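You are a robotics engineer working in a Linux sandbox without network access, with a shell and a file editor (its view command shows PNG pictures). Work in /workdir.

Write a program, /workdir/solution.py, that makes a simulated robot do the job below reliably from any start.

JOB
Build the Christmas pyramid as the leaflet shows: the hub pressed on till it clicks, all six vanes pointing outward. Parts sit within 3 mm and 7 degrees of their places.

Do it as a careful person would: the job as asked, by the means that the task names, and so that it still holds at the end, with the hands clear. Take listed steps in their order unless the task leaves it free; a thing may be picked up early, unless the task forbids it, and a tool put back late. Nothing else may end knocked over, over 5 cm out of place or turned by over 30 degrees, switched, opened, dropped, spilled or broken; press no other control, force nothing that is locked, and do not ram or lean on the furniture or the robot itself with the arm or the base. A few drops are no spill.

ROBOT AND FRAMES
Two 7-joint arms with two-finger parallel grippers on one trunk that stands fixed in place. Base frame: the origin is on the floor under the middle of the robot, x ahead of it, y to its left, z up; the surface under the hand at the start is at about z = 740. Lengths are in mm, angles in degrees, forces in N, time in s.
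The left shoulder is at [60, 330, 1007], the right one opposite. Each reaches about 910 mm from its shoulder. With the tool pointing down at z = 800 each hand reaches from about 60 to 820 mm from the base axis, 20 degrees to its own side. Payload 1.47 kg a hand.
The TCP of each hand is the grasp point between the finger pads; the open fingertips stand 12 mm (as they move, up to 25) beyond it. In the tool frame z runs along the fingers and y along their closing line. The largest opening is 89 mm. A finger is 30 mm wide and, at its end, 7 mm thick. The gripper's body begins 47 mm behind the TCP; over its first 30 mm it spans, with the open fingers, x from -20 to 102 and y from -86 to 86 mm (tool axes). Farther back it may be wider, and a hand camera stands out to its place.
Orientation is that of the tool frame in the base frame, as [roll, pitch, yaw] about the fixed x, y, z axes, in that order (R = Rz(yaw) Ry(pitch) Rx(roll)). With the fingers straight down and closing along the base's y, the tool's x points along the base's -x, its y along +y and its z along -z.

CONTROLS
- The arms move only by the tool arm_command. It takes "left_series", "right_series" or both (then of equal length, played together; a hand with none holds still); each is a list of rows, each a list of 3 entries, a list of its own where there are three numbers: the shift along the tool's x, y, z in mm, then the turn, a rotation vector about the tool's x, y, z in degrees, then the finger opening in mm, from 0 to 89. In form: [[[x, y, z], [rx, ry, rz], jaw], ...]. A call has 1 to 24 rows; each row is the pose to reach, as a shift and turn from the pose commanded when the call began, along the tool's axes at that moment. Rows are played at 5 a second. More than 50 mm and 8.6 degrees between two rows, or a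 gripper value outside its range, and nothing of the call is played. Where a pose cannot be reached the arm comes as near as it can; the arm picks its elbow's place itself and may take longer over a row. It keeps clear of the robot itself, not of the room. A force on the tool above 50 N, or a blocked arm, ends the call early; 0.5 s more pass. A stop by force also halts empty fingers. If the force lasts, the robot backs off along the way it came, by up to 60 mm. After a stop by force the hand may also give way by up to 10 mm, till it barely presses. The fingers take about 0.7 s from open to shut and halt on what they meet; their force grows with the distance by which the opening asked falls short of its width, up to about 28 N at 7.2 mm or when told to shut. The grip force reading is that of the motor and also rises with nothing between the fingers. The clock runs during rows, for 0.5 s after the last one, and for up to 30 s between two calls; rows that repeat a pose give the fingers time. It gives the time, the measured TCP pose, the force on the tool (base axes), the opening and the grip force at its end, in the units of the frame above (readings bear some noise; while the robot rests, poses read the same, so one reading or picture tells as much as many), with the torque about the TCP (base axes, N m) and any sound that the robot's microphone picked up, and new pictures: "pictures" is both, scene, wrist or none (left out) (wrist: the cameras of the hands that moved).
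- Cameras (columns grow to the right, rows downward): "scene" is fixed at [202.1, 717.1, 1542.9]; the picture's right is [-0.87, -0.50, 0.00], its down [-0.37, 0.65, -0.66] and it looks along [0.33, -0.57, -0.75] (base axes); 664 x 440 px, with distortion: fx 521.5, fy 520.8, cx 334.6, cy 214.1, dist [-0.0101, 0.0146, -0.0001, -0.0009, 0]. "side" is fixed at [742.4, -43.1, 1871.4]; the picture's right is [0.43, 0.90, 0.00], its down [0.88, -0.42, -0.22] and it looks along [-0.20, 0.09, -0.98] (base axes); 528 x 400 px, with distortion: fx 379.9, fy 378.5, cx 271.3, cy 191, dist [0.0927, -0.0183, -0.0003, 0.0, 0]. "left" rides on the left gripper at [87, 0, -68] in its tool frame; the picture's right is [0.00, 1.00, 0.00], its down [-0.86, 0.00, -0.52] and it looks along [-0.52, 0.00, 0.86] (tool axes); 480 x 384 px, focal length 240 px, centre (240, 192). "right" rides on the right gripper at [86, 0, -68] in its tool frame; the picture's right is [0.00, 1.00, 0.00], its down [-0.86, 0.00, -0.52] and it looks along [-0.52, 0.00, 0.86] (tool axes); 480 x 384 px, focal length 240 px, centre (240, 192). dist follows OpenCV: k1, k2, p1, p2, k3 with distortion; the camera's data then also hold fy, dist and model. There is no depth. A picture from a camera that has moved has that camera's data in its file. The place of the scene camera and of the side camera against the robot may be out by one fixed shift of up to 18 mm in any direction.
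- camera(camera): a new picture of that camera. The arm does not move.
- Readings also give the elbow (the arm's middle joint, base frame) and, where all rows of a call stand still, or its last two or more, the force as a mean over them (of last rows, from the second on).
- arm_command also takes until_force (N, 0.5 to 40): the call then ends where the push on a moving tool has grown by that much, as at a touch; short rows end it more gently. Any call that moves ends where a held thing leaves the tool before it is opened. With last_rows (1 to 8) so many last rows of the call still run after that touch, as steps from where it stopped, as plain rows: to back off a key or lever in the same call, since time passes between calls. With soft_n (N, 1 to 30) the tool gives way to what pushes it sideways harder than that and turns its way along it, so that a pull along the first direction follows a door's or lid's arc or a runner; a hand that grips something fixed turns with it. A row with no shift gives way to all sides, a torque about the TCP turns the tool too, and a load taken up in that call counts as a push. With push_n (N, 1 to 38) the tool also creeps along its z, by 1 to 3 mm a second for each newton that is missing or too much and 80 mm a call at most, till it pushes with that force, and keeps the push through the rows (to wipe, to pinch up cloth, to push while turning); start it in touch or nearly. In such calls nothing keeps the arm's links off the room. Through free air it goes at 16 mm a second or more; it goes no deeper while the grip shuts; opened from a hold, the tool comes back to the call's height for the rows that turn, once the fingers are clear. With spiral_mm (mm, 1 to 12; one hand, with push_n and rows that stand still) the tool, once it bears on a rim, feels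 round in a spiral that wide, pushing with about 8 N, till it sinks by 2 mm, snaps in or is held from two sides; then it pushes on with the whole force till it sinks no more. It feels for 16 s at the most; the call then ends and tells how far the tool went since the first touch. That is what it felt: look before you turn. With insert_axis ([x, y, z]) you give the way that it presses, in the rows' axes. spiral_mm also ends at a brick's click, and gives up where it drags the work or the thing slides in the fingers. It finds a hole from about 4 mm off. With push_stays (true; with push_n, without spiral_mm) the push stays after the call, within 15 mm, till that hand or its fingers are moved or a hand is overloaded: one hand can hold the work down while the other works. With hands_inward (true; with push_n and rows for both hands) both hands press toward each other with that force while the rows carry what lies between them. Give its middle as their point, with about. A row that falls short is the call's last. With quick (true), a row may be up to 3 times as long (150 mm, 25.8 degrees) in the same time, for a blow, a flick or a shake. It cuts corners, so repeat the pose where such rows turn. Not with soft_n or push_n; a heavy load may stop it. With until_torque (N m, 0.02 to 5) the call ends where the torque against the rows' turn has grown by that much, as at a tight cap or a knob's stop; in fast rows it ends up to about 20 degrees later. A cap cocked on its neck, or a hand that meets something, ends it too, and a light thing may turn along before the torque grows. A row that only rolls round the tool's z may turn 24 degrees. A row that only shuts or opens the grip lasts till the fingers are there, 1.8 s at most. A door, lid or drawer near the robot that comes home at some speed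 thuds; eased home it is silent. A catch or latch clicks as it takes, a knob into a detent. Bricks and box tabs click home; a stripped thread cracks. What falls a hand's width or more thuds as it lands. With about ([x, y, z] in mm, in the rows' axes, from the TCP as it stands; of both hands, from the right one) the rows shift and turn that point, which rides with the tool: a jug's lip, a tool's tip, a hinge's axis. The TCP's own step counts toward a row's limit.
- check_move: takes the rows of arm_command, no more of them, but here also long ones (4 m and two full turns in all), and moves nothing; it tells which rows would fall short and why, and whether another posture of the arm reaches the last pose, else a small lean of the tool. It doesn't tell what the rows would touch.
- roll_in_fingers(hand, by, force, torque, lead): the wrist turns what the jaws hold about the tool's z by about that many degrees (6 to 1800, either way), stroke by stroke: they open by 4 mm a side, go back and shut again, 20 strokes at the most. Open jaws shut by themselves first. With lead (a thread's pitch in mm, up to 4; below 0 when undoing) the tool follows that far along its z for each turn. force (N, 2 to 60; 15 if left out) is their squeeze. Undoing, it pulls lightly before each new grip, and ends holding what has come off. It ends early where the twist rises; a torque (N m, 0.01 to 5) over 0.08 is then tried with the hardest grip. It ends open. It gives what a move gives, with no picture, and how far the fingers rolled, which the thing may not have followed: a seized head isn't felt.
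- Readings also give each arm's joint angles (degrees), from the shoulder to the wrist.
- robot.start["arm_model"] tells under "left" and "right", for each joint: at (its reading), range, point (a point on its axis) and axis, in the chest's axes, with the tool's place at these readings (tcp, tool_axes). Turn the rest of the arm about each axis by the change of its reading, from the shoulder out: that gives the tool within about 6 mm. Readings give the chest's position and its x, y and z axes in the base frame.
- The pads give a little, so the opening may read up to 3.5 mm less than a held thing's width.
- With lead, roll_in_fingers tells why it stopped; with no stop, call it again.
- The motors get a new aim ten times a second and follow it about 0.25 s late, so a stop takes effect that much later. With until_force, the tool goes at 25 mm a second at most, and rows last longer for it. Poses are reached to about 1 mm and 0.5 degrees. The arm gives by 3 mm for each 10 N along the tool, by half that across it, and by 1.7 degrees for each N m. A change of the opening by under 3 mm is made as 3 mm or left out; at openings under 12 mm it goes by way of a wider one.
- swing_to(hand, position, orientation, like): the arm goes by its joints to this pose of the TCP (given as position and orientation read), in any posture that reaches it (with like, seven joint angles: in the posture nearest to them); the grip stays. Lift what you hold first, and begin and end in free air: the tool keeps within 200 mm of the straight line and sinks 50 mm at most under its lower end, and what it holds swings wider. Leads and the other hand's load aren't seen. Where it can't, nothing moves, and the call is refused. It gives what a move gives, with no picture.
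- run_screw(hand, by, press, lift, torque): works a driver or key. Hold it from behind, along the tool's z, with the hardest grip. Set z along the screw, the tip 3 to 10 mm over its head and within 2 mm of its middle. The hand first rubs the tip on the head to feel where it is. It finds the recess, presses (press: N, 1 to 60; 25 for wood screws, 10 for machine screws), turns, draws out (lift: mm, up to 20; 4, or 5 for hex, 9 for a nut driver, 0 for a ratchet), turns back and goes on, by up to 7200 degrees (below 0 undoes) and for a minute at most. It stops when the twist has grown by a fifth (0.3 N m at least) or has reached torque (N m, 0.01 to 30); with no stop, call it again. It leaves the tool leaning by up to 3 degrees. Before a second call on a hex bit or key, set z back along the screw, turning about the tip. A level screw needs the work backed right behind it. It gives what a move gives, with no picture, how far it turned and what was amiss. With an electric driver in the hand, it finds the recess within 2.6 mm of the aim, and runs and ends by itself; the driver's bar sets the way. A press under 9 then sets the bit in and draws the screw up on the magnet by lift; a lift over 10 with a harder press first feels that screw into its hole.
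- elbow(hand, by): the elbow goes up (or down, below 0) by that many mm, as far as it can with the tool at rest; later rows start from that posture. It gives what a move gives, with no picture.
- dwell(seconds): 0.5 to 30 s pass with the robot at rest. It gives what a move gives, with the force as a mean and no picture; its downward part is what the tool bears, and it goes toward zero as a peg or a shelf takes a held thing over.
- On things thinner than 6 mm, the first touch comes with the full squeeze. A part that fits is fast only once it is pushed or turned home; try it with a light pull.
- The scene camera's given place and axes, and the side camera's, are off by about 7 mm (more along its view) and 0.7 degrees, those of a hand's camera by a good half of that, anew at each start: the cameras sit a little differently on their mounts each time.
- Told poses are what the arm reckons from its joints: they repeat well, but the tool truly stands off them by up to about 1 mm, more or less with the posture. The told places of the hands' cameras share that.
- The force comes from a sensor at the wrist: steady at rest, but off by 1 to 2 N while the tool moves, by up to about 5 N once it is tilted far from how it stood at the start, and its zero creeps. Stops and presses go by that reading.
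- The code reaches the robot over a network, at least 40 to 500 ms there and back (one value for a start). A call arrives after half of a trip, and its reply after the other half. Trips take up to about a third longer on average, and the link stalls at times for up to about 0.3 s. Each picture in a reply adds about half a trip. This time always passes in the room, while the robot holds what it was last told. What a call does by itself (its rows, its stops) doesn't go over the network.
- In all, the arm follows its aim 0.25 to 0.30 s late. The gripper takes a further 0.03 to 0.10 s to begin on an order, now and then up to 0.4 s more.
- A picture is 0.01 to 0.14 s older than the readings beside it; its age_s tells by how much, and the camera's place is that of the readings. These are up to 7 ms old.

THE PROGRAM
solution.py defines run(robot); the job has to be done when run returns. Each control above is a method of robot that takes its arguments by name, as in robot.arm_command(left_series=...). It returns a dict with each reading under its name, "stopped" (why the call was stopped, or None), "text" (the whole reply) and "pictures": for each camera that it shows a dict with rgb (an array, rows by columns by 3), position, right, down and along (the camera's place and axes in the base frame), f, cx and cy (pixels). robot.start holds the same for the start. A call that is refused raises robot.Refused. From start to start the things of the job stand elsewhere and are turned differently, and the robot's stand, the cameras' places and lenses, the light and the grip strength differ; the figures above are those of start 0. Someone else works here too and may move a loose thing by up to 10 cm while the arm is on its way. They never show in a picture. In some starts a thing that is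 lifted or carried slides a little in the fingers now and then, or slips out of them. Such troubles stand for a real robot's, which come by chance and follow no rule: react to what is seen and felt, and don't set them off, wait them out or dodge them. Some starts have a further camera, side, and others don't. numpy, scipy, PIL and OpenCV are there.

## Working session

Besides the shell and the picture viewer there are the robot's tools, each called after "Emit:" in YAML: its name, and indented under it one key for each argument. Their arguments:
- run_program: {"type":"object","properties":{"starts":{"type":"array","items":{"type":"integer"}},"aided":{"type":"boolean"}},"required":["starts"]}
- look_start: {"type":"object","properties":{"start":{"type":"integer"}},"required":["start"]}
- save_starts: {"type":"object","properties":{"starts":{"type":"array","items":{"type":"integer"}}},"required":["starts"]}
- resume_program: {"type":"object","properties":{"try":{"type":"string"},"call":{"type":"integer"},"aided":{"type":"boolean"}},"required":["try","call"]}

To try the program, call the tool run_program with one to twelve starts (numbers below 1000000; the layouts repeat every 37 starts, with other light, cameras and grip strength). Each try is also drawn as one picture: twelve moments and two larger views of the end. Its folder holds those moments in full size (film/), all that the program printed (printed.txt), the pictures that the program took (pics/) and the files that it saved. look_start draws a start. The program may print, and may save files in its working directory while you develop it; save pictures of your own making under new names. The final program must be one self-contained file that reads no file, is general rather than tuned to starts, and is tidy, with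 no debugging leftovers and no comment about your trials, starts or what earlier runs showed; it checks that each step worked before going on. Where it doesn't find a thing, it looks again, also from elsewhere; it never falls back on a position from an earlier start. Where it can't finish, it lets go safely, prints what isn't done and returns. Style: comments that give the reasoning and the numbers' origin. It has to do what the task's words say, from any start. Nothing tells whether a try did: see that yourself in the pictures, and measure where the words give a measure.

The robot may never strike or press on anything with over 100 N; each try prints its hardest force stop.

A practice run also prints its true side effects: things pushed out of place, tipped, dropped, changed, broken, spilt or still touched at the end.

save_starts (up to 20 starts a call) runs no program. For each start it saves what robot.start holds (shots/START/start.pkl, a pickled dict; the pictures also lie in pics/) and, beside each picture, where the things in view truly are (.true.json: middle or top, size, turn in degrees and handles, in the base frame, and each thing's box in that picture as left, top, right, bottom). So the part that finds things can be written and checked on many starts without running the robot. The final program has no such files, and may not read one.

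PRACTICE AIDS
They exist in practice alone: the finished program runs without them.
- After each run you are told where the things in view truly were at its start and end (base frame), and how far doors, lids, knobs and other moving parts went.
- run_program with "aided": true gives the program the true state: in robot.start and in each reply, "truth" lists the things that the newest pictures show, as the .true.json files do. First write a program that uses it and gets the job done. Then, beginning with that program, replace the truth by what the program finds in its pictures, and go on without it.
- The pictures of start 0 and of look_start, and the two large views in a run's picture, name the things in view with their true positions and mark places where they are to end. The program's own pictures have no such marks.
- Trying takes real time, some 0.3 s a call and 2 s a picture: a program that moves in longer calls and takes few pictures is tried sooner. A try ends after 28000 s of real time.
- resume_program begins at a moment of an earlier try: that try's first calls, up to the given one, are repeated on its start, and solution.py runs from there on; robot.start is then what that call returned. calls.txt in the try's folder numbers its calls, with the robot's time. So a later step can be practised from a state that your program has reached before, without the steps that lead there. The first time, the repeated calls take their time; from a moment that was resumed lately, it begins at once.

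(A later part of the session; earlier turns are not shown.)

```bash
cd /workdir && cat src/p8_skills.py
```

```text
# ---------------------------------------------------------------------------------------------
# Picking up, handing over, putting in
# ---------------------------------------------------------------------------------------------

TOUCH = 4.0  # a push of this much is a touch; the sensor errs by up to 2 N while the tool moves
# Where else to try a hole than where it is seen. The parts' chamfers catch it from about 1.2 mm off.
HOPS = [0 * Z] * 2 + [1.4 * heading(a) for a in (0, 180, 90, 270)] + [2.4 * heading(a) for a in (45, 225, 135, 315)]
# The doubt of a held part's pose, along and about the tool's axes. If it slides, it does so in the pads' plane.
FIRM, SLID = (0.6, 0.4, 0.6, 0.7, 0.9, 0.7), (3, 0.7, 3, 1.5, 7, 1.5)


class Picker(Planner):
    """The moves that take a part into the fingers, each with the looks that go with it."""

    def lose(self, part, why):
        """Gives up a part's believed place, so that it is sought again."""
        self.forget(part)
        raise Mishap(f'the {part.kind} {why}')

    def check_neighbours(self, views, place):
        """Someone may have moved a thing, perhaps into the hand's way, so all round a place is checked."""
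        self.review(views, square_round(place, 180), sure=False)
        if self.last_seen is not None:
            raise Mishap('something is no longer where it was')

    def check_supports(self, things, bodies):
        """Doubts a built thing whose outline is in view but does not lie on edges."""
        for thing, body in zip(things, bodies):
            if body.support < 0.3 and body.length > 120 and self.doubted.count(thing) < 2:
                self.last_seen = thing.middle
                self.doubted.append(thing)
                raise Mishap(f'the {thing.kind} is not where it was')

    def confirm(self, part, view):
        """Measures a loose part in a new view. Its older views count too, as long as they agree."""
        screens = screens_of(self.things, part)
        fresh = max((fit([view], [self.body_of(part)], screens, reaches, spacing=3)[0] for reaches in (FINE, COARSE)), key=merit)
        log('  confirm', part.kind, 'merit %.2f' % merit(fresh), 'moved %.1f' % differ(part.kind, fresh.at, part.at))
        # Before a ground of its own colour a part shows few edges; they will do if they are where they were.
        unmoved, others = differ(part.kind, fresh.at, part.at) < 2.5, [thing for thing in self.things if thing is not part]
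        if not (unmoved and merit(fresh) > 0.7 or self.shows(part.kind, fresh, [view], others, 0.2 if unmoved else 0.35)):
            self.forget(part)
            if part.kind == 'spindle':
                # If it has tipped, there is no time for a search.
                self.find_creeping([view], np.clip(square_round(part.middle, 200), *self.table))
                self.last_seen = self.last_seen if self.missing('spindle') else None
            raise Mishap(f'the {part.kind} is not where it was')
        agree = differ(part.kind, fresh.at, part.at) < 7
        part.views = [view, *part.views[:4]] if agree else [view]
        bodies = [fit(part.views, [self.body_of(Thing(part.kind, at))], screens, FINE, slack=0.6, spacing=3)[0]
                  for at in ([fresh.at] if part.close else [fresh.at, *look_alikes(part.kind, fresh.at)])]
        # A look-alike has to be clearly better than the pose that earlier views have chosen.
        body = max(bodies, key=lambda body: merit(body) + 0.03 * (body is bodies[0]))
        log('   ', np.round([merit(b) for b in bodies], 2), np.round(apply(body.at, part.shape.middle), 1), 'tilt %.1f' % angle(body.at[:3, 2], Z))
        part.at = body.at

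    def follow(self, part, arm, lead):
        """Measures a creeping spindle in two pictures, and takes the pose that it will have `lead` seconds later."""
        def fitted(view, at):
            return fit([view], [Body(part.shape, at, (6, 6, 6, 4, 4, 5))], screens_of(self.things, part), COARSE)[0]

        way, views, times = heading(azimuth(part.at[:3, 2])), [], []
        arm.settle()
        for pause in (0.5, 2.0):
            times.append(self.robot.dwell(seconds=pause)['t'])
            views.append(self.snap(arm))
        guesses = [pose(far * way) @ part.at for far in range(-36, 40 if part.close else 170, 12)]
        first = max((fitted(views[0], at) for at in guesses), key=merit)
        second = fitted(views[1], first.at)
        speed = (second.at - first.at)[:3, 3] @ way / (times[1] - times[0])
        log('  follow %.2f %.2f speed %.2f' % (merit(first), merit(second), speed), np.round(second.at[:3, 3], 1), np.round(apart(part.at, second.at), 1), 't', times[1])
        if merit(second) < 0.5:
            self.lose(part, 'is not where it was')
        part.at = pose(np.clip(speed, 0, 2.5) * lead * way) @ second.at

    def waylay(self, hold):
        """As get_ready, for a creeping spindle: the plan is made for where it will be when the hand is there."""
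        arm, part, end = hold.arm, hold.part, hold.end
        if not part.close:
            self.fly_high()
            eyes = eyes_round(part.middle, (260, 320, 380), (45, 65, 85))
            self.look_or_clear(arm, eyes, part.middle, norm(eyes - end.ready[:3, 3]) / 100)
            self.keep_over = None
            self.follow(part, arm, lead=20)
            part.close = True
            return False
        self.travel(arm, end.postures[1], end.ready)
        self.follow(part, arm, lead=7)
        distance, degrees = apart(part.at, end.at)
        return distance < 30 and degrees < 20 and self.obstacles(part).hand_gap(part.at @ hold.grasp, hold.grip.opening) > -1

    def get_ready(self, hold):
        """Brings the open hand before the part and measures it. Tells whether the plan still fits."""
        arm, part, end = hold.arm, hold.part, hold.end
        part.at = planned = end.at @ inv(hold.roll)
        self.preset(arm, hold.grip.opening)
        self.make_room(arm, end.postures)
        if part.creeps:
            return self.waylay(hold)
        if not part.close:
            eyes = eyes_round(part.middle, (130 + part.shape.radius,), (45, 65, 85))
            # Seen end on, a part shows little of itself.
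            costs = (0.7 * off_square(eyes, part.middle, (end.ready @ arm.mount.at)[:3, 3])
                     + 3 * ramp(np.abs(unit(eyes - part.middle) @ part.at[:3, 2]), 0.88, 1))
            view = self.look_from(arm, eyes, part.middle, costs, sights=apply(part.at, part.shape.centres),
                                  hand_side=-0.7 * end.tool[:3, 0])
            if view:
                self.confirm(part, view)
                self.check_neighbours([view], part.middle)
        if differ(part.kind, part.at, planned) < 6:
            self.travel(arm, end.postures[1], end.ready)
            self.confirm(part, self.snap(arm))
        part.close = True
        return (differ(part.kind, part.at, planned) < 6 and apart(part.at, planned)[1] < 20
                and self.obstacles(part).hand_gap(part.at @ hold.roll @ hold.grasp, hold.grip.opening) > -1)

    @staticmethod
    def reach_in(arm, tool, way_out):
        """Brings the open fingers round a part, slowly for the last 5 mm. Tells whether they got there."""
        start = arm.at
        arm.move(pose(max((start - tool)[:3, 3] @ way_out - 5, 20) * way_out) @ tool)
        arm.move(pose(5 * way_out) @ tool, step=5, until_force=TOUCH + 2)
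        if not arm.stopped:
            arm.move(tool, step=1.2, until_force=TOUCH)
        short = apart(arm.at, tool)[0]
        log('  reach_in short %.1f' % short, np.round(arm.force, 1))
        if short > 2.5:
            arm.move(start)
        elif arm.stopped:
            arm.shift(0.6 * way_out)
        return short <= 2.5

    @staticmethod
    def pinch(arm, grip):
        """Shuts the fingers. Tells whether they halt at the part's width, less what the pads give."""
        arm.set_jaw(0)
        log('  pinch width %.1f of %.1f' % (arm.width, grip.width), np.round(arm.force, 1))
        return max(grip.width - 3.5, 0.35 * grip.width) < arm.width < grip.width + 2.5

    @staticmethod
    def take(hold, part):
        """Notes the part as held. The fingers have drawn it into their middle plane."""
        arm = hold.arm
        in_hand = inv(arm.at) @ part.at @ hold.roll
        in_hand = pose(-apply(in_hand, hold.grip.patch.mean(0))[1] * Y) @ in_hand
        arm.held, arm.hold, arm.mishaps = part, hold, 0
        arm.in_hand, arm.gripped, arm.unslid = in_hand, in_hand, None
        part.at, part.seat, part.square = arm.at @ in_hand, None, False

    def pick_up(self, hold):
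        """Grips a measured part, lifts it straight out of its hole or off the table, and measures it in the fingers."""
        arm, part, end = hold.arm, hold.part, hold.end
        part.close, part.views = False, []
        if not self.reach_in(arm, part.at @ hold.roll @ hold.grasp, end.way_out):
            raise Mishap(f'the fingers met something on their way to the {part.kind}')
        if not self.pinch(arm, hold.grip):
            self.let_go(arm, hold.grip.opening, end.way_out)
            raise Mishap(f'the fingers missed the {part.kind}')
        self.take(hold, part)
        arm.shift(20 * Z, step=4)
        arm.shift((end.rise - 20) * Z)
        self.check_held(arm)

    @staticmethod
    def let_go(arm, opening, way_out):
        arm.held = None
        arm.set_jaw(opening)
        arm.shift(BACK * way_out, step=8)

    @staticmethod
    def held_body(arm, doubt, at=None):
        """The held part as a body to measure: as it was gripped, or else as it is guessed to be."""
        guess = arm.at @ arm.gripped if at is None else at
        body = Body(arm.held.shape, guess, doubt, inv(guess) @ arm.at @ pose((fingertip(arm.width) - 10) * Z))
        body.at = arm.held.at if at is None else at
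        body.shape_in = lambda view: None if view.earlier else body.shape
        return body

    def check_fingers(self, arm):
        if arm.emptied:
            part, arm.held = arm.held, None
            self.lose(part, 'has slipped out of the fingers')

    def measure(self, views, things, reaches, arm=None, doubt=1.0):
        """Measures built things together, and with them the part that an arm holds. Returns the bodies."""
        def attempt(held, reaches, doubt):
            return fit(views, [self.body_of(thing, doubt) for thing in things] + held, screens, reaches, slack, spacing=3)

        def held(doubt=FIRM):
            return [self.held_body(arm, doubt)] if arm else []

        def again(in_hand):
            guesses = [*map(copy, bodies[:-1]), self.held_body(arm, FIRM, arm.at @ in_hand)]
            return fit(views, guesses, screens, FINE, slack, spacing=3)

        screens = screens_of(self.things, *things, arm and arm.held)
        slack = [0.3 if view.mount is views[0].mount else 1.0 for view in views]
        bodies = attempt(held(), reaches, doubt)
        if min(map(merit, bodies[:len(things)]), default=1) < 0.65:
            # A touch may have tipped a support as far as the play in its hole lets it.
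            bodies = max(bodies, attempt(held(), WIDE, 2.0), key=lambda found: sum(map(merit, found)) + 0.05 * (found is bodies))
        if arm and merit(bodies[-1]) < 0.75:
            # A long reach may have caught on a crease in the part, which a short one from its gripped pose won't.
            bodies = max(bodies, again(arm.gripped), key=lambda found: merit(found[-1]))
        if arm and arm.unslid is not None:
            # A background of the part's own colour can feign a slide, which a better picture takes back.
            back = again(arm.unslid)
            if merit(back[-1]) > merit(bodies[-1]) + 0.04:
                log('  UNSLID %.2f -> %.2f' % (merit(bodies[-1]), merit(back[-1])))
                bodies, arm.gripped, arm.unslid = back, arm.unslid, arm.gripped
        if arm and merit(bodies[-1]) < 0.7:
            # That the part has slid is believed only if it makes a clearly better fit.
            slid = attempt(held(SLID), COARSE, 1.5)
            if merit(slid[-1]) < 0.65:
                # Among so many guesses a short outline finds some edges by chance, so it takes a long one.
                sought = attempt([self.seek_in_fingers(arm, views)], FINE, 1.5)
                if sought[-1].length > 120 and merit(sought[-1]) > merit(slid[-1]):
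                    slid = sought
            if merit(slid[-1]) > max(merit(bodies[-1]) + 0.17, 0.5):
                log('  SLID %.2f -> %.2f' % (merit(bodies[-1]), merit(slid[-1])), np.round(slid[-1].strayed(), 1))
                bodies, arm.gripped, arm.unslid = slid, inv(arm.at) @ slid[-1].at, arm.gripped
        for thing, body in zip(things, bodies):
            if merit(body) > 0.35:
                self.update(thing, body.at)
        if arm and merit(bodies[-1]) > 0.35:
            arm.held.at, arm.in_hand = bodies[-1].at, inv(arm.at) @ bodies[-1].at
        return bodies

    def seek_in_fingers(self, arm, views):
        """The best fit of the held part from many guesses of how it has slid, or swung about the pads.

        Small slides are all tried by their edges. Of the large ones, only those are that leave some
        of the gripped patch between the pads, and cover most of the part's colour.
        """
        def slides(xs, zs, degrees):
            moves = [pose((x, 0, z)) @ turn(a * Y, (tip - 10) * Z) for x, z, a in itertools.product(xs, zs, degrees)]
            return np.array(moves) @ arm.gripped

        part, tip, bodies = arm.held, fingertip(arm.width), []
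        others, shown = [thing for thing in self.things if thing is not part], [view for view in views if not view.earlier]
        large = slides(range(-15, 16, 3), range(-6, 22, 3), range(-150, 151, 6))
        patch = arm.hold.grip.patch[::2] @ large[:, :3, :3].transpose(0, 2, 1) + large[:, None, :3, 3]
        large = arm.at @ large[((np.abs(patch[..., 0]) < 16) & (np.abs(patch[..., 2] - tip + 19) < 20)).any(1)]
        maps, guesses = [evidence(view, MAIN_COLOUR[part.kind], others) for view in shown], []
        for at in large[np.argsort(-cover(part.kind, large[:, :3, :3], large[:, :3, 3], shown, maps))[:100]]:
            if len(guesses) < 8 and all(differ(part.kind, at, other) > 6 for other in guesses):
                guesses.append(at)
        for at in [*guesses, *arm.at @ slides((-6, 0, 6), (0, 7), (-30, -14, 0, 14, 30))]:
            bodies += fit(views, [self.held_body(arm, SLID, at)], screens_of(others), (12, 7, 3, 2), slack=1.0, spacing=5)
        # Of two good fits, the one that accounts for more of the picture is the better.
        return max(bodies, key=lambda body: body.support * body.length / (body.length + 100))

    def check_held(self, arm, views=None):
        """Makes sure that the part is still in the fingers, and measures it there."""
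        self.check_fingers(arm)
        body = self.measure(views or [self.snap(arm)], [], FINE, arm)[0]
        log('  held merit %.2f' % merit(body), np.round(body.strayed(), 1), 'width %.1f' % arm.width)
< truncated lines 259-462 >
...s stand firm, but the rotor tips and turns at a touch
        self.check_work(work)

    def thread(self, work, mouth, floor):
        """Gets the part into the mouth of its hole and on toward the floor, both given as heights over the seat."""
        arm, foot = work.arm, work.part.at[:3, 3]
        # The pads bear a twist of about 0.2 N m; the bar meets its pegs 74 mm from them.
        lever = POST_X if work.part.kind == 'bar' else norm((apply(arm.at, (fingertip(arm.width) - 10) * Z) - foot)[:2])
        force = float(np.clip(200 / max(lever, 1), TOUCH, 7))
        # One camera tells least about places along its own line of sight, so the first hops go that way.
        sight = turn(azimuth(foot - (arm.at @ arm.mount.at)[:3, 3]) * Z)
        self.line_up(work, mouth + 8)
        self.check_work(work)
        for hop in HOPS:
            self.line_up(work, mouth + 2.5, apply(sight, hop))
            work.rest_force = arm.force
            self.lower(work, floor, force)
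            if self.height(work) < mouth - 3.5:
                return
            arm.shift(4 * Z, step=2)
        raise Mishap(f'the {work.part.kind} does not find its hole')

    def press(self, work, floor, force):
        """Gives way sideways, by the arm's 0.15 mm for each N, and then pushes on."""
        work.arm.shift(0.15 * (work.arm.force - work.rest_force) * (1, 1, 0))
        self.lower(work, floor, force)

    @staticmethod
    def press_home(arm, most):
        """Pushes down by a few newtons at a time until a click is heard, and then takes the push off.

        It gives up after `most` mm. Tells whether it clicked, or has borne more than any click takes.
        """
        start, rest, push = arm.at, arm.force, 0.0
        for _ in range(30):
            log('   push %.1f' % (start - arm.at)[2, 3], np.round(arm.force - rest, 1))
            if arm.clicked or (start - arm.at)[2, 3] > most or push > 33:
                break
            arm.shift(-1.5 * Z, step=0.5)
            push = (arm.force - rest)[2]
        arm.shift(0.3 * max(push, 0) * Z, step=2)  # the arm gives 0.3 mm for each N
        return arm.clicked or push > 33

    def tamp(self, hub):
        """Where the hub has slid in the fingers rather than clicked, the fingertips press on its top."""
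        hold = first_possible(self.picks(hub, grips=[KNOB]))
        if hold is None:
            raise Mishap('the top of the hub is out of reach')
        log('tamp', _sh(hold))
        self.close_in(hold, hub)
        hold.arm.clicked = False
        hub.fast = self.press_home(hold.arm, 20)
        hold.arm.shift(BACK * hold.end.way_out, step=8)
        self.check_seated(hub, [self.snap(hold.arm)])

    def insert(self, work):
        """Brings the held part from over its hole into its seat."""
        kind, mouth = work.part.kind, work.seat.depth
        work.arm.clicked = False
        if kind == 'bar':
            self.thread(work, mouth, 29)
            if self.height(work) > 32:
                self.press(work, 29, 12)
            # The rod now goes where the bar takes it.
            mouth, work.supports = PEG_HEIGHT, [thing for thing in work.supports if thing.kind != 'spindle']
        self.thread(work, mouth, -2)
        work.entered = True
        if kind == 'hub':
            work.part.fast = self.press_home(work.arm, self.height(work) + 2.5)
            return
        for force in (12, 18):  # the other parts are loose fits, which only have to be helped past a rub
            if self.height(work) > 1.5:
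                self.press(work, -4, force)

    def put_in(self, hold):
        """Measures the seat, carries the part there, inserts it, lets go, and checks that it sits."""
        work = Work(hold, self.supports(hold.end.seat))
        arm, part, end, seat = work.arm, work.part, work.end, work.seat
        helper, planned = self.other(arm), self.seat_pose(seat)
        if seat.kind == 'bar' or self.failed:
            # The bar will hide the rod from its hand, and one view from the side leaves the rod's lean open.
            for view in self.look_round(planned[:3, 3] + seat.depth / 2 * Z, 2, (170, 230), (20, 35, 50), self.mouths(seat)):
                work.keep(view)
        view = self.post_watch(work)
        if view:
            if seat.host != 'base':
                self.refind_rotor([view, *work.earlier])
            bodies = self.measure([view, *work.earlier], work.supports, COARSE, doubt=0.6)
            log('  host', np.round([merit(b) for b in bodies], 2), np.round(bodies[0].strayed(), 1), 'eye', np.round(view.eye - end.at[:3, 3]))
            self.check_supports(work.supports, bodies)
            self.check_neighbours([view], planned[:3, 3])
            if apart(planned, self.seat_pose(seat))[0] > 8:
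                return
        stood = helper.at
        self.travel(arm, end.postures[2], end.top)
        if apart(helper.at, stood)[0] > 5 or not view:
            self.post_watch(work)
        self.peek(work)
        arm.move(self.target(work, seat.depth + HOVER + 12) @ inv(arm.in_hand), step=10)
        self.check_work(work, COARSE, 1.0)
        self.insert(work)
        part.seat = seat
        self.let_go(arm, hold.grip.release, end.way_out)
        self.check_seated(part, self.both_views(work))

    def check_seated(self, part, views):
        """Measures a part in its seat; where that leaves a doubt, the hands look from other sides too."""
        seat = part.seat
        for again in (False, True):
            if again:
                views = views + self.look_round(part.middle, 2, (150, 220), (25, 45, 65), apply(part.at, part.shape.centres))
                if seat.host != 'base':
                    # The rotor may have turned as the fingers let go, and the part with it.
                    part.seat = None
                    self.refind_rotor(views)
                    part.seat = seat
            body = self.measure(views, [*self.supports(seat), part], FINE)[-1]
            log('  seated merit %.2f' % merit(body), *_off(self, part))
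            if merit(body) > 0.45 - 0.1 * again and self.sits(part.kind, part.at, seat):
                self.install(part, seat)
                return
        self.lose(part, 'is not in its seat')


# ---------------------------------------------------------------------------------------------
# The job
# ---------------------------------------------------------------------------------------------

PATIENCE = 45  # steps; a part takes two or three of them, and a mishap a few more
EARLY_PUSHES = 6  # so that pushing parts that are not due yet cannot use up that patience


class Builder(Fitter):
    """Takes one step at a time, each chosen from how things then stand, so a mishap just leads to other steps."""

    def grasp(self, hold):
        """Picks a part up, unless a close look shows that it needs a new plan."""
        self.trying = hold
        if self.get_ready(hold):
            self.pick_up(hold)

    def rescue(self):
        """Takes or pushes away a part that the pyramid would hem in. Tells whether there was one."""
        for part in self.endangered():
            hold = self.any_pick([part])
            push = not hold and self.early_pushes < EARLY_PUSHES and self.push_plan(part)
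            log('rescue', part.kind, hold and _sh(hold), bool(push), np.round(part.middle))
            if hold:
                self.grasp(hold)
            elif push:
                self.early_pushes += 1
                self.nudge(part, *push)
            if hold or push:
                return True
        return False

    def fetch(self, kind):
        """Picks up a part. Where none can go straight to a seat, one is fetched to be put down elsewhere."""
        parts = self.loose(kind)
        if not parts[0].creeps and self.rescue():
            return
        picks = [hold for part in parts for hold in self.picks(part)]
        plan = self.plan(picks, kind)
        # No pose suits a part better than standing upright, so if that gives no plan, the seat is to blame.
        stuck = [] if plan else [hold for hold in picks if hold.part.tilt < 5 and hold.end]
        stand = (stuck or self.out_of_reach(parts[0])) and self.better_stand(parts[0], stuck)
        if stand:
            self.drag_base(*stand)
            return
        log(kind, 't=%.0f cpu %.0f' % (self.robot.t, _time.process_time()), *([show(plan), np.round(plan.pick.part.middle), 'tilt %.0f' % plan.pick.part.tilt] if plan else ['no plan']))
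        hold = plan.pick if plan else self.any_pick(parts)
        if hold:
            self.grasp(hold)
            return
        part = parts[self.searches % len(parts)]
        push = self.push_plan(part)
        if push is None:
            self.lose(part, 'cannot be gripped where it seems to lie')
        self.nudge(part, *push)

    def deliver(self, arm):
        """Takes the held part one step on: into its seat, to the other hand, or back to the table."""
        self.check_fingers(arm)
        kind, plan = arm.held.kind, self.plan_from_hand(arm)
        log(' deliver', plan and show(plan))
        if plan is None:
            self.lay_down(arm)
            raise Mishap(f'the {kind} could not be brought to a seat as it was held')
        elif plan.meeting:
            self.trying = plan.place
            self.hand_over(arm, plan.place, plan.meeting)
        else:
            self.trying = plan.place
            self.put_in(plan.place)

    def back_off(self, arm):
        """Takes a hand out of a tight place: upward with a part, or else the roomiest way."""
        obstacles = self.obstacles()

        def gap(shift):
            tool = pose(shift) @ arm.at
            load = obstacles.load_gap(arm.held, tool @ arm.in_hand) if arm.held else ROOMY
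            return min(obstacles.hand_gap(tool, arm.width), load)

        if gap(0 * Z) < 12:
            ways = [Z] if arm.held else [-arm.at[:3, 2], unit(Z - arm.at[:3, 2]), Z]
            arm.shift(BACK * max(ways, key=lambda way: sum(gap(way * far) for far in (5, 12, 25, BACK))), step=2, until_force=6)
            if arm.stopped and arm.held:
                # The part is caught, and pulling on would drag the work along.
                self.forget(arm.held)
                self.let_go(arm, arm.hold.grip.release, arm.hold.end.way_out)

    def recover(self):
        """After a mishap: notes the hold that failed, frees the hands, and finds out what they still hold."""
        self.failed += filter(None, [self.trying])
        self.trying = None
        for arm in self.arms:
            arm.mishaps += 1
            if arm.held and arm.emptied:
                self.forget(arm.held)
                arm.held = None
            self.back_off(arm)
            if arm.held and not arm.emptied:
                self.check_held(arm)

    def inspect(self):
        """Looks at the finished pyramid from all round, since a later step may have undone an earlier one."""
        base = self.built('base')[0]
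        views = self.look_round(base.middle + 110 * Z, 4, (270, 340), (15, 30, 45))
        self.refind_base(views)
        self.refind_rotor(views)
        self.review(views, square_round(base.middle, 150), sure=False)
        parts = self.built('candle') + self.built('vane')
        for part, body in zip(parts, self.measure(views, parts, FINE) if views else ()):
            log('  final', part.kind, '%.2f' % merit(body), *_off(self, part))
            if merit(body) > 0.6 and not self.sits(part.kind, part.at, part.seat):
                self.check_seated(part, views)
        if self.last_seen is not None:
            raise Mishap('something is amiss with the pyramid')
        # The hub pins the bar, and that the posts, so one that a knock has unseated can only be reported.
        for part in self.built('post') + self.built('bar') if views else ():
            body = self.measure(views, [part], FINE)[0]
            log('  final', part.kind, '%.2f' % merit(body), *_off(self, part))
            part.fast = merit(body) < 0.6 or self.sits(part.kind, body.at, part.seat)

    def step(self):
        """Does the next thing that is due. Tells whether the job is done."""
        holder, kind = next((arm for arm in self.arms if arm.held), None), self.due()
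        self.keep_over, self.trying = None, None
        if self.table is None:
            self.first_look()
        elif self.last_seen is not None or self.missing('base') or (kind and not self.loose(kind) and self.missing(kind)):
            self.search()
            for wanted in filter(None, ('base', self.due())):
                if self.missing(wanted) and not self.loose(wanted):
                    raise Mishap(f'the {wanted} is not to be found')
        elif holder and holder.held.kind == kind and holder.mishaps % 10 < 5:
            self.deliver(holder)
        elif holder:
            # The part is not due yet, or has failed five times in this grasp. Putting it down gets five tries too.
            self.lay_down(holder)
        elif kind is None:
            self.inspect()
            return True
        elif self.loose(kind):
            self.fetch(kind)
        else:
            self.tamp(self.built('hub')[0])
        return False

    def build(self):
        """Goes on until the job is done, or until many steps in a row have built nothing new."""
        most, idle, trouble = 0, 0, None
        while idle < PATIENCE:
            try:
                if trouble:
                    trouble = None
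                    self.recover()
                if self.step():
                    return True
            except Exception as mishap:  # A refused call or a fit that breaks down is met like any other mishap.
                log('MISHAP', mishap, '' if isinstance(mishap, (Mishap, self.robot.Refused)) else 'CRASH ' + __import__('traceback').format_exc())
                trouble = mishap
                print(f'Trying again: {mishap}.')
            count = sum(thing.fast for thing in self.things if thing.seat)
            if count > most:
                most, idle, self.failed, self.doubted = count, 0, [], []
            idle += 1
        return False

    def finish(self):
        """Puts down what is still held, and takes the hands away."""
        self.keep_over = None
        for _, arm in itertools.product(range(3), self.arms):  # putting down may fail, like any other step
            if arm.held:
                with suppress(Exception):
                    self.recover()
                    if arm.held:
                        self.lay_down(arm)
        for arm in self.arms:
            with suppress(Exception):
                self.back_off(arm)
                self.park(arm)


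def run(robot):
    builder = Builder(robot)
    done = builder.build()
    builder.finish()
    log('END', done)
    if done and not builder.undone():
        print('The pyramid is built.')
    else:
        print('Not done:', ', '.join(builder.undone()) or 'the last check of the pyramid')
```

```bash
cd /workdir && sed -n 255,465p src/p8_skills.py
```

```text
        """Makes sure that the part is still in the fingers, and measures it there."""
        self.check_fingers(arm)
        body = self.measure(views or [self.snap(arm)], [], FINE, arm)[0]
        log('  held merit %.2f' % merit(body), np.round(body.strayed(), 1), 'width %.1f' % arm.width)
        if merit(body) < 0.3:
            # A stop halts empty fingers, so they are told once more to shut.
            arm.set_jaw(0)
            self.check_fingers(arm)

    def hand_over(self, giver, place, meeting):
        """The taker measures the part in the giver's fingers and grips it; only then does the giver let go."""
        taker, part, grip = place.arm, giver.held, giver.hold.grip
        self.make_room(giver, meeting.postures[0])
        self.travel(giver, meeting.postures[0][0], meeting.tools[0][0])
        self.preset(taker, place.grip.opening)
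        self.travel(taker, meeting.postures[1][1], meeting.tools[1][1], others_yield=False)
        self.check_held(giver, [self.snap(giver), self.snap(taker)])
        distance, degrees = apart(part.at @ meeting.grasp, meeting.tools[1][0])
        if distance > 20 or degrees > 20 or not self.hands_fit(giver.at, grip, part.at @ meeting.grasp, place.grip, 1.2):
            raise Mishap(f'the {part.kind} has slid, and the other hand needs a new way to it')
        taker.move(part.at @ meeting.grasp @ pose(-40 * Z))
        # Now the part is measured as the taker reckons, which is not quite as the giver does.
        body = fit([self.snap(taker), self.snap(giver)], [Body(part.shape, part.at, (3, 3, 3, 1.5, 1.5, 1.5))],
                   screens_of(self.things, part), COARSE, slack=1.2)[0]
        log('  taker sees %.2f' % merit(body), np.round(body.strayed(), 1))
        tool = body.at @ meeting.grasp
        taken = merit(body) > 0.35 and self.reach_in(taker, tool, -tool[:3, 2]) and self.pinch(taker, place.grip)
        leaver, opening = (giver, grip.release) if taken else (taker, place.grip.opening)
        if taken:
            giver.held, part.at = None, body.at
            self.take(place, part)
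        if leaver.jaw != opening:
            leaver.set_jaw(opening)
        leaver.move(leaver.at @ pose(-30 * Z), step=6, rest=0)
        leaver.move(leaver.at @ pose((30 - STAND_OFF) * Z))
        if not taken:
            raise Mishap(f'the other hand did not get hold of the {part.kind}')
        self.check_held(taker, [self.snap(taker), self.snap(giver)])

    def lay_down(self, arm):
        """Puts the held part on the table, so that it can be taken another way."""
        part, hold = arm.held, self.resting_place(arm)
        if hold is None:
            raise Mishap(f'there is no room to put the {part.kind} down')
        log('  lay_down at', np.round(hold.end.at[:3, 3]))
        self.make_room(arm, hold.end.postures)
        self.travel(arm, hold.end.postures[2], hold.end.top)
        self.check_held(arm)
        tool = hold.end.at @ inv(arm.in_hand)
        arm.move(pose(6 * Z) @ tool, step=6, until_force=TOUCH)
        if not arm.stopped:
            arm.shift((TABLE - 3 - apply(part.at, part.shape.points)[:, 2].min()) * Z, step=0.8, until_force=TOUCH - 1)
        self.let_go(arm, hold.grip.opening, hold.end.way_out)
        part.stays_free = True

    def nudge(self, part, shift, arm, tool, ready, postures):
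        """Pushes a part that cannot be gripped to where it has more room. It may roll, so it is sought again."""
        planned = part.at
        log('nudge', part.kind, arm.side, np.round(shift), 'tilt %.0f' % angle(tool[:3, 2], -Z), np.round(part.middle))
        self.preset(arm, 0)
        self.make_room(arm, postures)
        self.travel(arm, postures[1], ready)
        self.confirm(part, self.snap(arm))
        if differ(part.kind, part.at, planned) < 3 and not self.any_pick([part]):
            if self.reach_in(arm, tool, -tool[:3, 2]):
                arm.shift(shift, step=2.5, until_force=TOUCH + 1)
                log('  pushed', np.round((arm.at - tool)[:3, 3]), np.round(arm.force, 1))
                part.at = pose((arm.at - tool)[:3, 3]) @ part.at
                arm.shift(-3 * unit(shift), step=2)
                arm.shift(-BACK * tool[:3, 2], step=8)
            self.forget(part)

    def close_in(self, hold, thing):
        """Brings the open fingers round a handle on a built thing, which is measured once more on the way."""
        arm, end, planned = hold.arm, hold.end, thing.at
        self.trying = hold
        self.preset(arm, hold.grip.opening)
        self.make_room(arm, end.postures)
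        self.travel(arm, end.postures[1], end.ready)
        view = self.snap(arm)
        self.check_supports([thing], self.measure([view], [thing], COARSE))
        self.check_neighbours([view], thing.middle)
        if not self.reach_in(arm, thing.at @ inv(planned) @ end.tool, end.way_out):
            raise Mishap(f'the fingers met something on their way to the {thing.kind}')

    def drag_base(self, hold, shift):
        """Slides the base by one of its cups. It may turn on the way, so it is sought again afterwards."""
        arm, base = hold.arm, self.built('base')[0]
        log('drag', np.round(shift), _sh(hold))
        self.close_in(hold, base)
        if self.pinch(arm, CUP):
            start = arm.at
            arm.shift(shift, step=2.5, until_force=15)
            log('  dragged', np.round((arm.at - start)[:3, 3]), np.round(arm.force, 1))
            self.update(base, pose((arm.at - start)[:3, 3]) @ base.at)
        self.let_go(arm, CUP.opening, hold.end.way_out)
        self.last_seen = base.middle


class Work:
    """One try at putting a held part into its seat."""

    def __init__(self, hold, supports):
        self.arm, self.part, self.grasp, self.end, self.seat = hold.arm, hold.part, hold.grasp, hold.end, hold.end.seat
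        self.supports = supports  # what the part meets on its way into the seat
        self.watched = False  # whether the free hand looks on
        self.earlier = []  # views of the supports that still hold, as nothing has been touched since
        self.entered = False  # whether the part is so far in that it is not to be drawn out again
        self.rest_force = np.zeros(3)

    def keep(self, view):
        """Keeps a view of the supports for later; of the part it tells nothing once that has moved on."""
        view.earlier, view.screens = True, [*view.screens, (self.part.shape, self.part.at)]
        self.earlier.append(view)


class Fitter(Picker):
    """The moves that put a held part into its seat, while the free hand watches from the side."""

    def supports(self, seat):
        kinds = {'bar': ('base', 'post', 'spindle'), 'hub': ('bar', 'spindle')}.get(seat.kind, (seat.host,))
        return [thing for kind in kinds for thing in self.built(kind)]

    def mouths(self, seat):
        """Points round the places where a part first meets its supports."""
        places = [(0, 0, seat.depth)] + [(x, 0, PEG_HEIGHT) for x in (POST_X, -POST_X) if seat.kind == 'bar']
        return apply(self.seat_pose(seat), np.vstack([ring(4, 1, sides=4) + place for place in places]))

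    def post_watch(self, work):
        """Sends the free hand to where it sees the hole from the side, and returns its picture."""
        arm, helper, seat = work.arm, self.other(work.arm), work.seat
        mouth = self.seat_pose(seat)[:3, 3] + seat.depth * Z
        hover = pose((seat.depth + HOVER) * Z) @ work.end.tool
        eyes = eyes_round(mouth, (125, 170, 230, 310), (12, 24, 37, 50))
        costs = (off_square(eyes, mouth, (hover @ arm.mount.at)[:3, 3])
                 + norm(eyes - mouth) / 70 + 1.2 * np.abs(unit(eyes - mouth)[:, 2] - 0.5))
        sights = np.vstack([self.mouths(seat), mouth + np.outer((HOVER + 3, HOVER + 12), Z)])
        self.preset(helper, OPEN)
        view = self.look_from(helper, eyes, mouth + 10 * Z, costs, sights=sights, keep_off=work.end.postures,
                              screens=[*arm.screens(hover), (HOUSING, hover)])
        work.watched = view is not None
        return view

    def peek(self, work):
        """Where the part will hide its hole from the hand's own camera, the hand first looks past it on both sides."""
        def hides(tool):
            eye = (tool @ arm.mount.at)[:3, 3]
            return hidden(eye, self.mouths(work.seat), [(work.part.shape, tool @ arm.in_hand), *arm.screens(tool)]).mean() > 0.2

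        arm, helper, top = work.arm, self.other(work.arm), work.arm.at
        if not hides(pose((work.seat.depth + HOVER) * Z) @ work.end.tool):
            return
        obstacles, across = self.obstacles(), np.cross(Z, heading(azimuth((top @ arm.mount.at)[:3, 3] - work.end.at[:3, 3])))
        for side in (across, -across):
            far = next((far for far in range(15, 70, 5) if not hides(pose(far * side) @ top)), None)
            tools = [pose(share * (far + 5) * side) @ top for share in (0, 0.33, 0.67, 1)] if far else [top]
            postures = straight_postures(arm.chain, tools, arm.joints)
            if far and postures is not None:
                balls = arm.chain.balls(postures)
                if (self.gaps_along(arm, tools, balls, obstacles).min() > 3
                        and arm_gaps(balls, helper.chain.balls(helper.joints)).min() > 8):
                    arm.move(tools[-1], step=15)
                    work.keep(self.snap(arm))
        if apart(arm.at, top)[0] > 1:
            arm.move(top, step=15)
        log('  peeks', len(work.earlier))

    def both_views(self, work):
        return [self.snap(work.arm)] + ([self.snap(self.other(work.arm))] if work.watched else [])

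    def check_work(self, work, reaches=FINE, doubt=0.3):
        """Measures the held part together with what it goes into."""
        arm = work.arm
        self.check_fingers(arm)
        bodies = self.measure(self.both_views(work) + work.earlier, work.supports, reaches, arm, doubt)
        log('  work', np.round([merit(b) for b in bodies], 2),
            'slip', np.round(bodies[-1].strayed(), 1), 'h %.1f' % self.height(work))
        if not work.entered:
            self.check_supports(work.supports, bodies)
        # A part that is in its hole may slide as the hole guides it, but one that swings far has missed it.
        distance, degrees = apart(inv(arm.in_hand), work.grasp)
        if degrees > 15 or (not work.entered and (distance > 6 or degrees > 7)):
            raise Mishap(f'the {work.part.kind} has slid in the fingers')

    def target(self, work, height):
        """The part's pose at a height over its seat. The bar goes by the rod first, and then by the pegs."""
        goal = turned_like(work.part.kind, self.seat_pose(work.seat), work.part.at)
        if work.part.kind == 'bar':
            pegs = np.array([apply(post.at, 150 * Z) for post in self.built('post')])
            middle = apply(self.built('spindle')[0].at, 186 * Z) if height > 30 else pegs.mean(0)
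            goal = turned_like('bar', pose((*middle[:2], goal[2, 3])) @ turn(azimuth(pegs[0] - pegs[1]) * Z), work.part.at)
        return goal @ pose(height * Z)

    def height(self, work):
        return apply(inv(self.seat_pose(work.seat)), work.part.at[:3, 3])[2]

    def line_up(self, work, height, hop=0 * Z):
        """Brings the part, as it was last measured in the fingers, square over its seat."""
        goal = self.target(work, height)
        log('  line_up off', np.round(apply(inv(goal), work.part.at[:3, 3]), 1), np.round(rotvec(inv(goal) @ work.part.at), 1))
        work.arm.come_down(pose(hop) @ goal @ inv(work.arm.in_hand))

    def lower(self, work, height, force):
        """Lowers the part by feel, at 5 mm a second, to a height over its seat, and measures it there."""
        work.arm.shift((height - self.height(work)) * self.seat_pose(work.seat)[:3, 2], step=1.0, until_force=force)
        log('  lower to %.1f got %.1f' % (height, self.height(work)), np.round(work.arm.force, 1))
        if work.part.kind != 'bar':
            work.earlier = []  # the posts stand firm, but the rotor tips and turns at a touch
        self.check_work(work)

    def thread(self, work, mouth, floor):
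```

```bash
cd /workdir && cat q40.py && cat rp.py && grep -n "def " src/p7_plan.py
```

```text
from rp import *
import glob,re,time
for run in sorted(glob.glob('runs/02[3-9]*')+glob.glob('runs/03*')):
    L=open(run+'/log.txt').read().split('\n');kind=None;ev=[]
    for l in L:
        x=re.match(r'\d+ (\w+) t=',l)
        if x: kind=x[1]
        x=re.match(r'(\d+) work \[([\d.]+) ',l)
        if x and kind in('fir','vane') and float(x[2])<0.65: ev.append((int(x[1]),kind,l))
    if not ev: continue
    R=Run(run[5:]);R.view(next(i for i in range(8,40) if R.rec[i][0]=='camera'))
    for n,kind,l in ev:
        m=R.at(n);H=[a for a in m.arms if a.held]
        if not H: continue
        a=H[0];a.gripped=a.in_hand;vs=[R.view(c) for c in R.last(n)];host=m.built('spindle' if a.held.kind=='fir' else 'hub')
        if not host: continue
        seat=min(m.free_seats(a.held.kind),key=lambda s:norm(m.seat_pose(s)[:3,3]-a.held.at[:3,3]));off=lambda:np.round(apply(inv(m.seat_pose(seat)),a.held.at[:3,3]),1)
        o0=off();t=time.time();m.refind_rotor(vs);b=m.measure(vs,host,FINE,a,0.3)
        print(run[5:],n,kind,len(vs),l.split('slip')[0].split('work')[1],o0,'->',np.round([merit(x) for x in b],2),off(),'%.1fs'%(time.time()-t),flush=True)
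from dev import *
from tr import truth
def load(run):
    out=[];f=open(f'/workdir/runs/{run}/rec.pkl','rb')
    while True:
        try: out.append(pickle.load(f))
        except (EOFError,pickle.UnpicklingError): return out
def unpack(r):
    r=dict(r);r['pictures']={c:{**p,'rgb':cv2.imdecode(p['rgb'],1)} for c,p in r['pictures'].items()};return r
def views_of(run,upto=None):
    """Mover after calibration, and all later views, by call number"""
    rec=load(run);rb=Replay(rec);m=Watcher(rb);vs={-k-1:v for k,v in enumerate(m.calibrate())}
    for n,(name,k,r,_) in enumerate(rec):
        if n<=rb.n or isinstance(r,str) or (upto and n not in upto and name=='camera'): continue
        if name=='camera': a=m.arms[k['camera']=='right'];vs[n]=m.view_of(a,unpack(r)['pictures'][a.side])
        elif 'left_position' in r:
            for a in m.arms: a.read(r)
    return m,vs
class End(BaseException): pass
class Replay:
    class Refused(Exception): pass
    def __init__(s,rec,stop=None): s.rec=rec;s.start=unpack(rec[0][2]);s.n=0;s.stop=stop or len(rec)
    def __getattr__(s,name):
        def call(**k):
            s.n+=1
            if s.n>=s.stop: raise End()
            n,kk,r,_=s.rec[s.n]
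            if n!=name: raise End(f'diverged at {s.n}: {n} vs {name}')
            if isinstance(r,str): raise s.Refused(r)
            return unpack(r)
        return call
def states(run):
    out=[];f=open(f'/workdir/runs/{run}/states.pkl','rb')
    while True:
        try: out.append(pickle.load(f))
        except (EOFError,pickle.UnpicklingError): return out
class Run:
    """m at a state; views by call number"""
    def __init__(s,run):
        from fake import Fake
        s.rec=load(run);s.st=states(run);s.m=Builder(Fake(unpack(s.rec[0][2])));s.at(s.st[0]['n'])
    def at(s,n,k=-1):
        st=[x for x in s.st if x['n']<=n];st=[x for x in st if x['n']==st[-1]['n']][k];m=s.m;m.things=[]
        for kind,at,seat in st['things']: m.things.append(Thing(kind,at));m.things[-1].seat=None if seat is None else SEATS[seat]
        m.table=st['table'];m.lowest=TABLE;m.wall=m.table[1,0]-10
        for a,(mo,j,at,w,h) in zip(m.arms,st['arms']):
            a.mount.at=mo;a.joints=j;a.at=at;a.width=w;a.held=None if h is None else m.things[h]
            if a.held: a.in_hand=inv(at)@a.held.at;a.hold=Hold(a,a.held,min((g for g in GRIPS if g.kind==a.held.kind),key=lambda g:abs(g.width-w)),0,inv(a.in_hand),0,[],None)
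        return m
    def view(s,n):
        name,k,r,_=s.rec[n];m=s.m;keep=[(a.at,a.joints,a.width,a.held) for a in m.arms]
        prev=next(x[2] for x in s.rec[n::-1] if not isinstance(x[2],str) and 'left_position' in x[2])
        for a in m.arms: a.held=None;a.read(prev)
        a=m.arms[k['camera']=='right'];v=m.view_of(a,unpack(r)['pictures'][a.side])
        for a,x in zip(m.arms,keep): a.at,a.joints,a.width,a.held=x
        return v
    def last(s,n):
        """the pictures just before call n (inclusive)"""
        out=[]
        while s.rec[n][0] in('camera','dwell'): out=[n]*(s.rec[n][0]=='camera')+out;n-=1
        return out
    def show(s,ns,kinds=None,size=300,pad=25):
        ims=[];labels=[]
        for n in ns:
            m=s.at(n);T=[a.held for a in m.arms if a.held] if kinds is None else [t for t in m.things if t.kind in kinds]
            for c in s.last(n):
                v=s.view(c);ims.append(draw(v,[(t.shape,t.at) for t in T],screens_of(m.things,*T),size=size,pad=pad));labels.append(c)
        return ims,labels



def frames(run,stop=None):
    """replays with the present code; returns locals of each frame at the first exception"""
    rb=Replay(load(run),stop);rb.t=0;m=Builder(rb)
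    try: m.build()
    except BaseException as e:
        print(repr(e));tb=e.__traceback__;out={}
        while tb: out[tb.tb_frame.f_code.co_name]=dict(tb.tb_frame.f_locals);tb=tb.tb_next
        return m,out
20:    def __init__(self, kind, closing, width, patch, enough, cost=0.0, play=12.0, leans=range(-90, 91, 15)):
30:def along_axis(low, high):
34:def lattice(*spans, step=1.0):
38:def blade_patch(along=(5, 76), across=(-15, 15)):
65:def off_finger(points, x, tip, half_x, length, rounding):
73:def pad_places(grip, lean):
99:def finger_corners(opening):
105:def spins(kind):
110:def unlike_grasps(grip, lean, at=None, obstacles=None):
126:def hands_gap(tool, opening, other, other_opening, detail=half_hand):
134:def coarse_skin(shape):
141:    def __init__(self, at, seat, tool, joints, cost):
148:    def ready(self):
152:    def top(self):
156:def reach(arm, spots, grasps):
183:    def __init__(self, arm, part, grip, lean, grasp, weakness, rough, obstacles):
189:    def end(self):
202:    def cost(self):
205:    def tightness(self, end):
207:        def gap(things, way, distances, opening):
248:    def __init__(self, arm, spots=(), obstacles=None):
255:def first_possible(holds):
260:def straight_postures(chain, tools, like):
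269:    def __init__(self, cost, pick, place, meeting=None):
276:    def __init__(self, grasp, tools, postures):
283:    def __init__(self, robot):
288:    def grudge(self, arm, grip, lean):
293:    def directions(part, arm, poses, seat, grips=GRIPS):
302:    def picks(self, part, obstacles=None, grips=PICK_GRIPS, roll=np.eye(4)):
319:    def slanted_picks(self, part, obstacles=None):
331:    def any_pick(self, parts, obstacles=None):
336:    def places(self, part, seat, arms):
345:    def direct_plan(picks, places):
347:        def direction(hold):
365:    def handover_plan(self, picks, places, most=np.inf):
387:    def meeting(self, giver, taker):
399:    def hands_fit(giver, givers_grip, taker, takers_grip, least):
408:    def meeting_place(self, giver, taker, grasp):
430:    def open_seats(self, kind):
434:    def plan(self, picks, kind):
444:    def plan_from_hand(self, arm):
458:    def in_due_time(self, part):
467:    def endangered(self):
475:    def out_of_reach(self, part):
479:    def better_stand(self, part, picks):
506:    def strokes(self, part):
519:    def pusher(self, part, shift):
548:    def push_plan(self, part):
556:    def free_spots(self, obstacles, margin):
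568:    def lowerings(self, arm, tilts, margin):
583:    def resting_place(self, arm):
```

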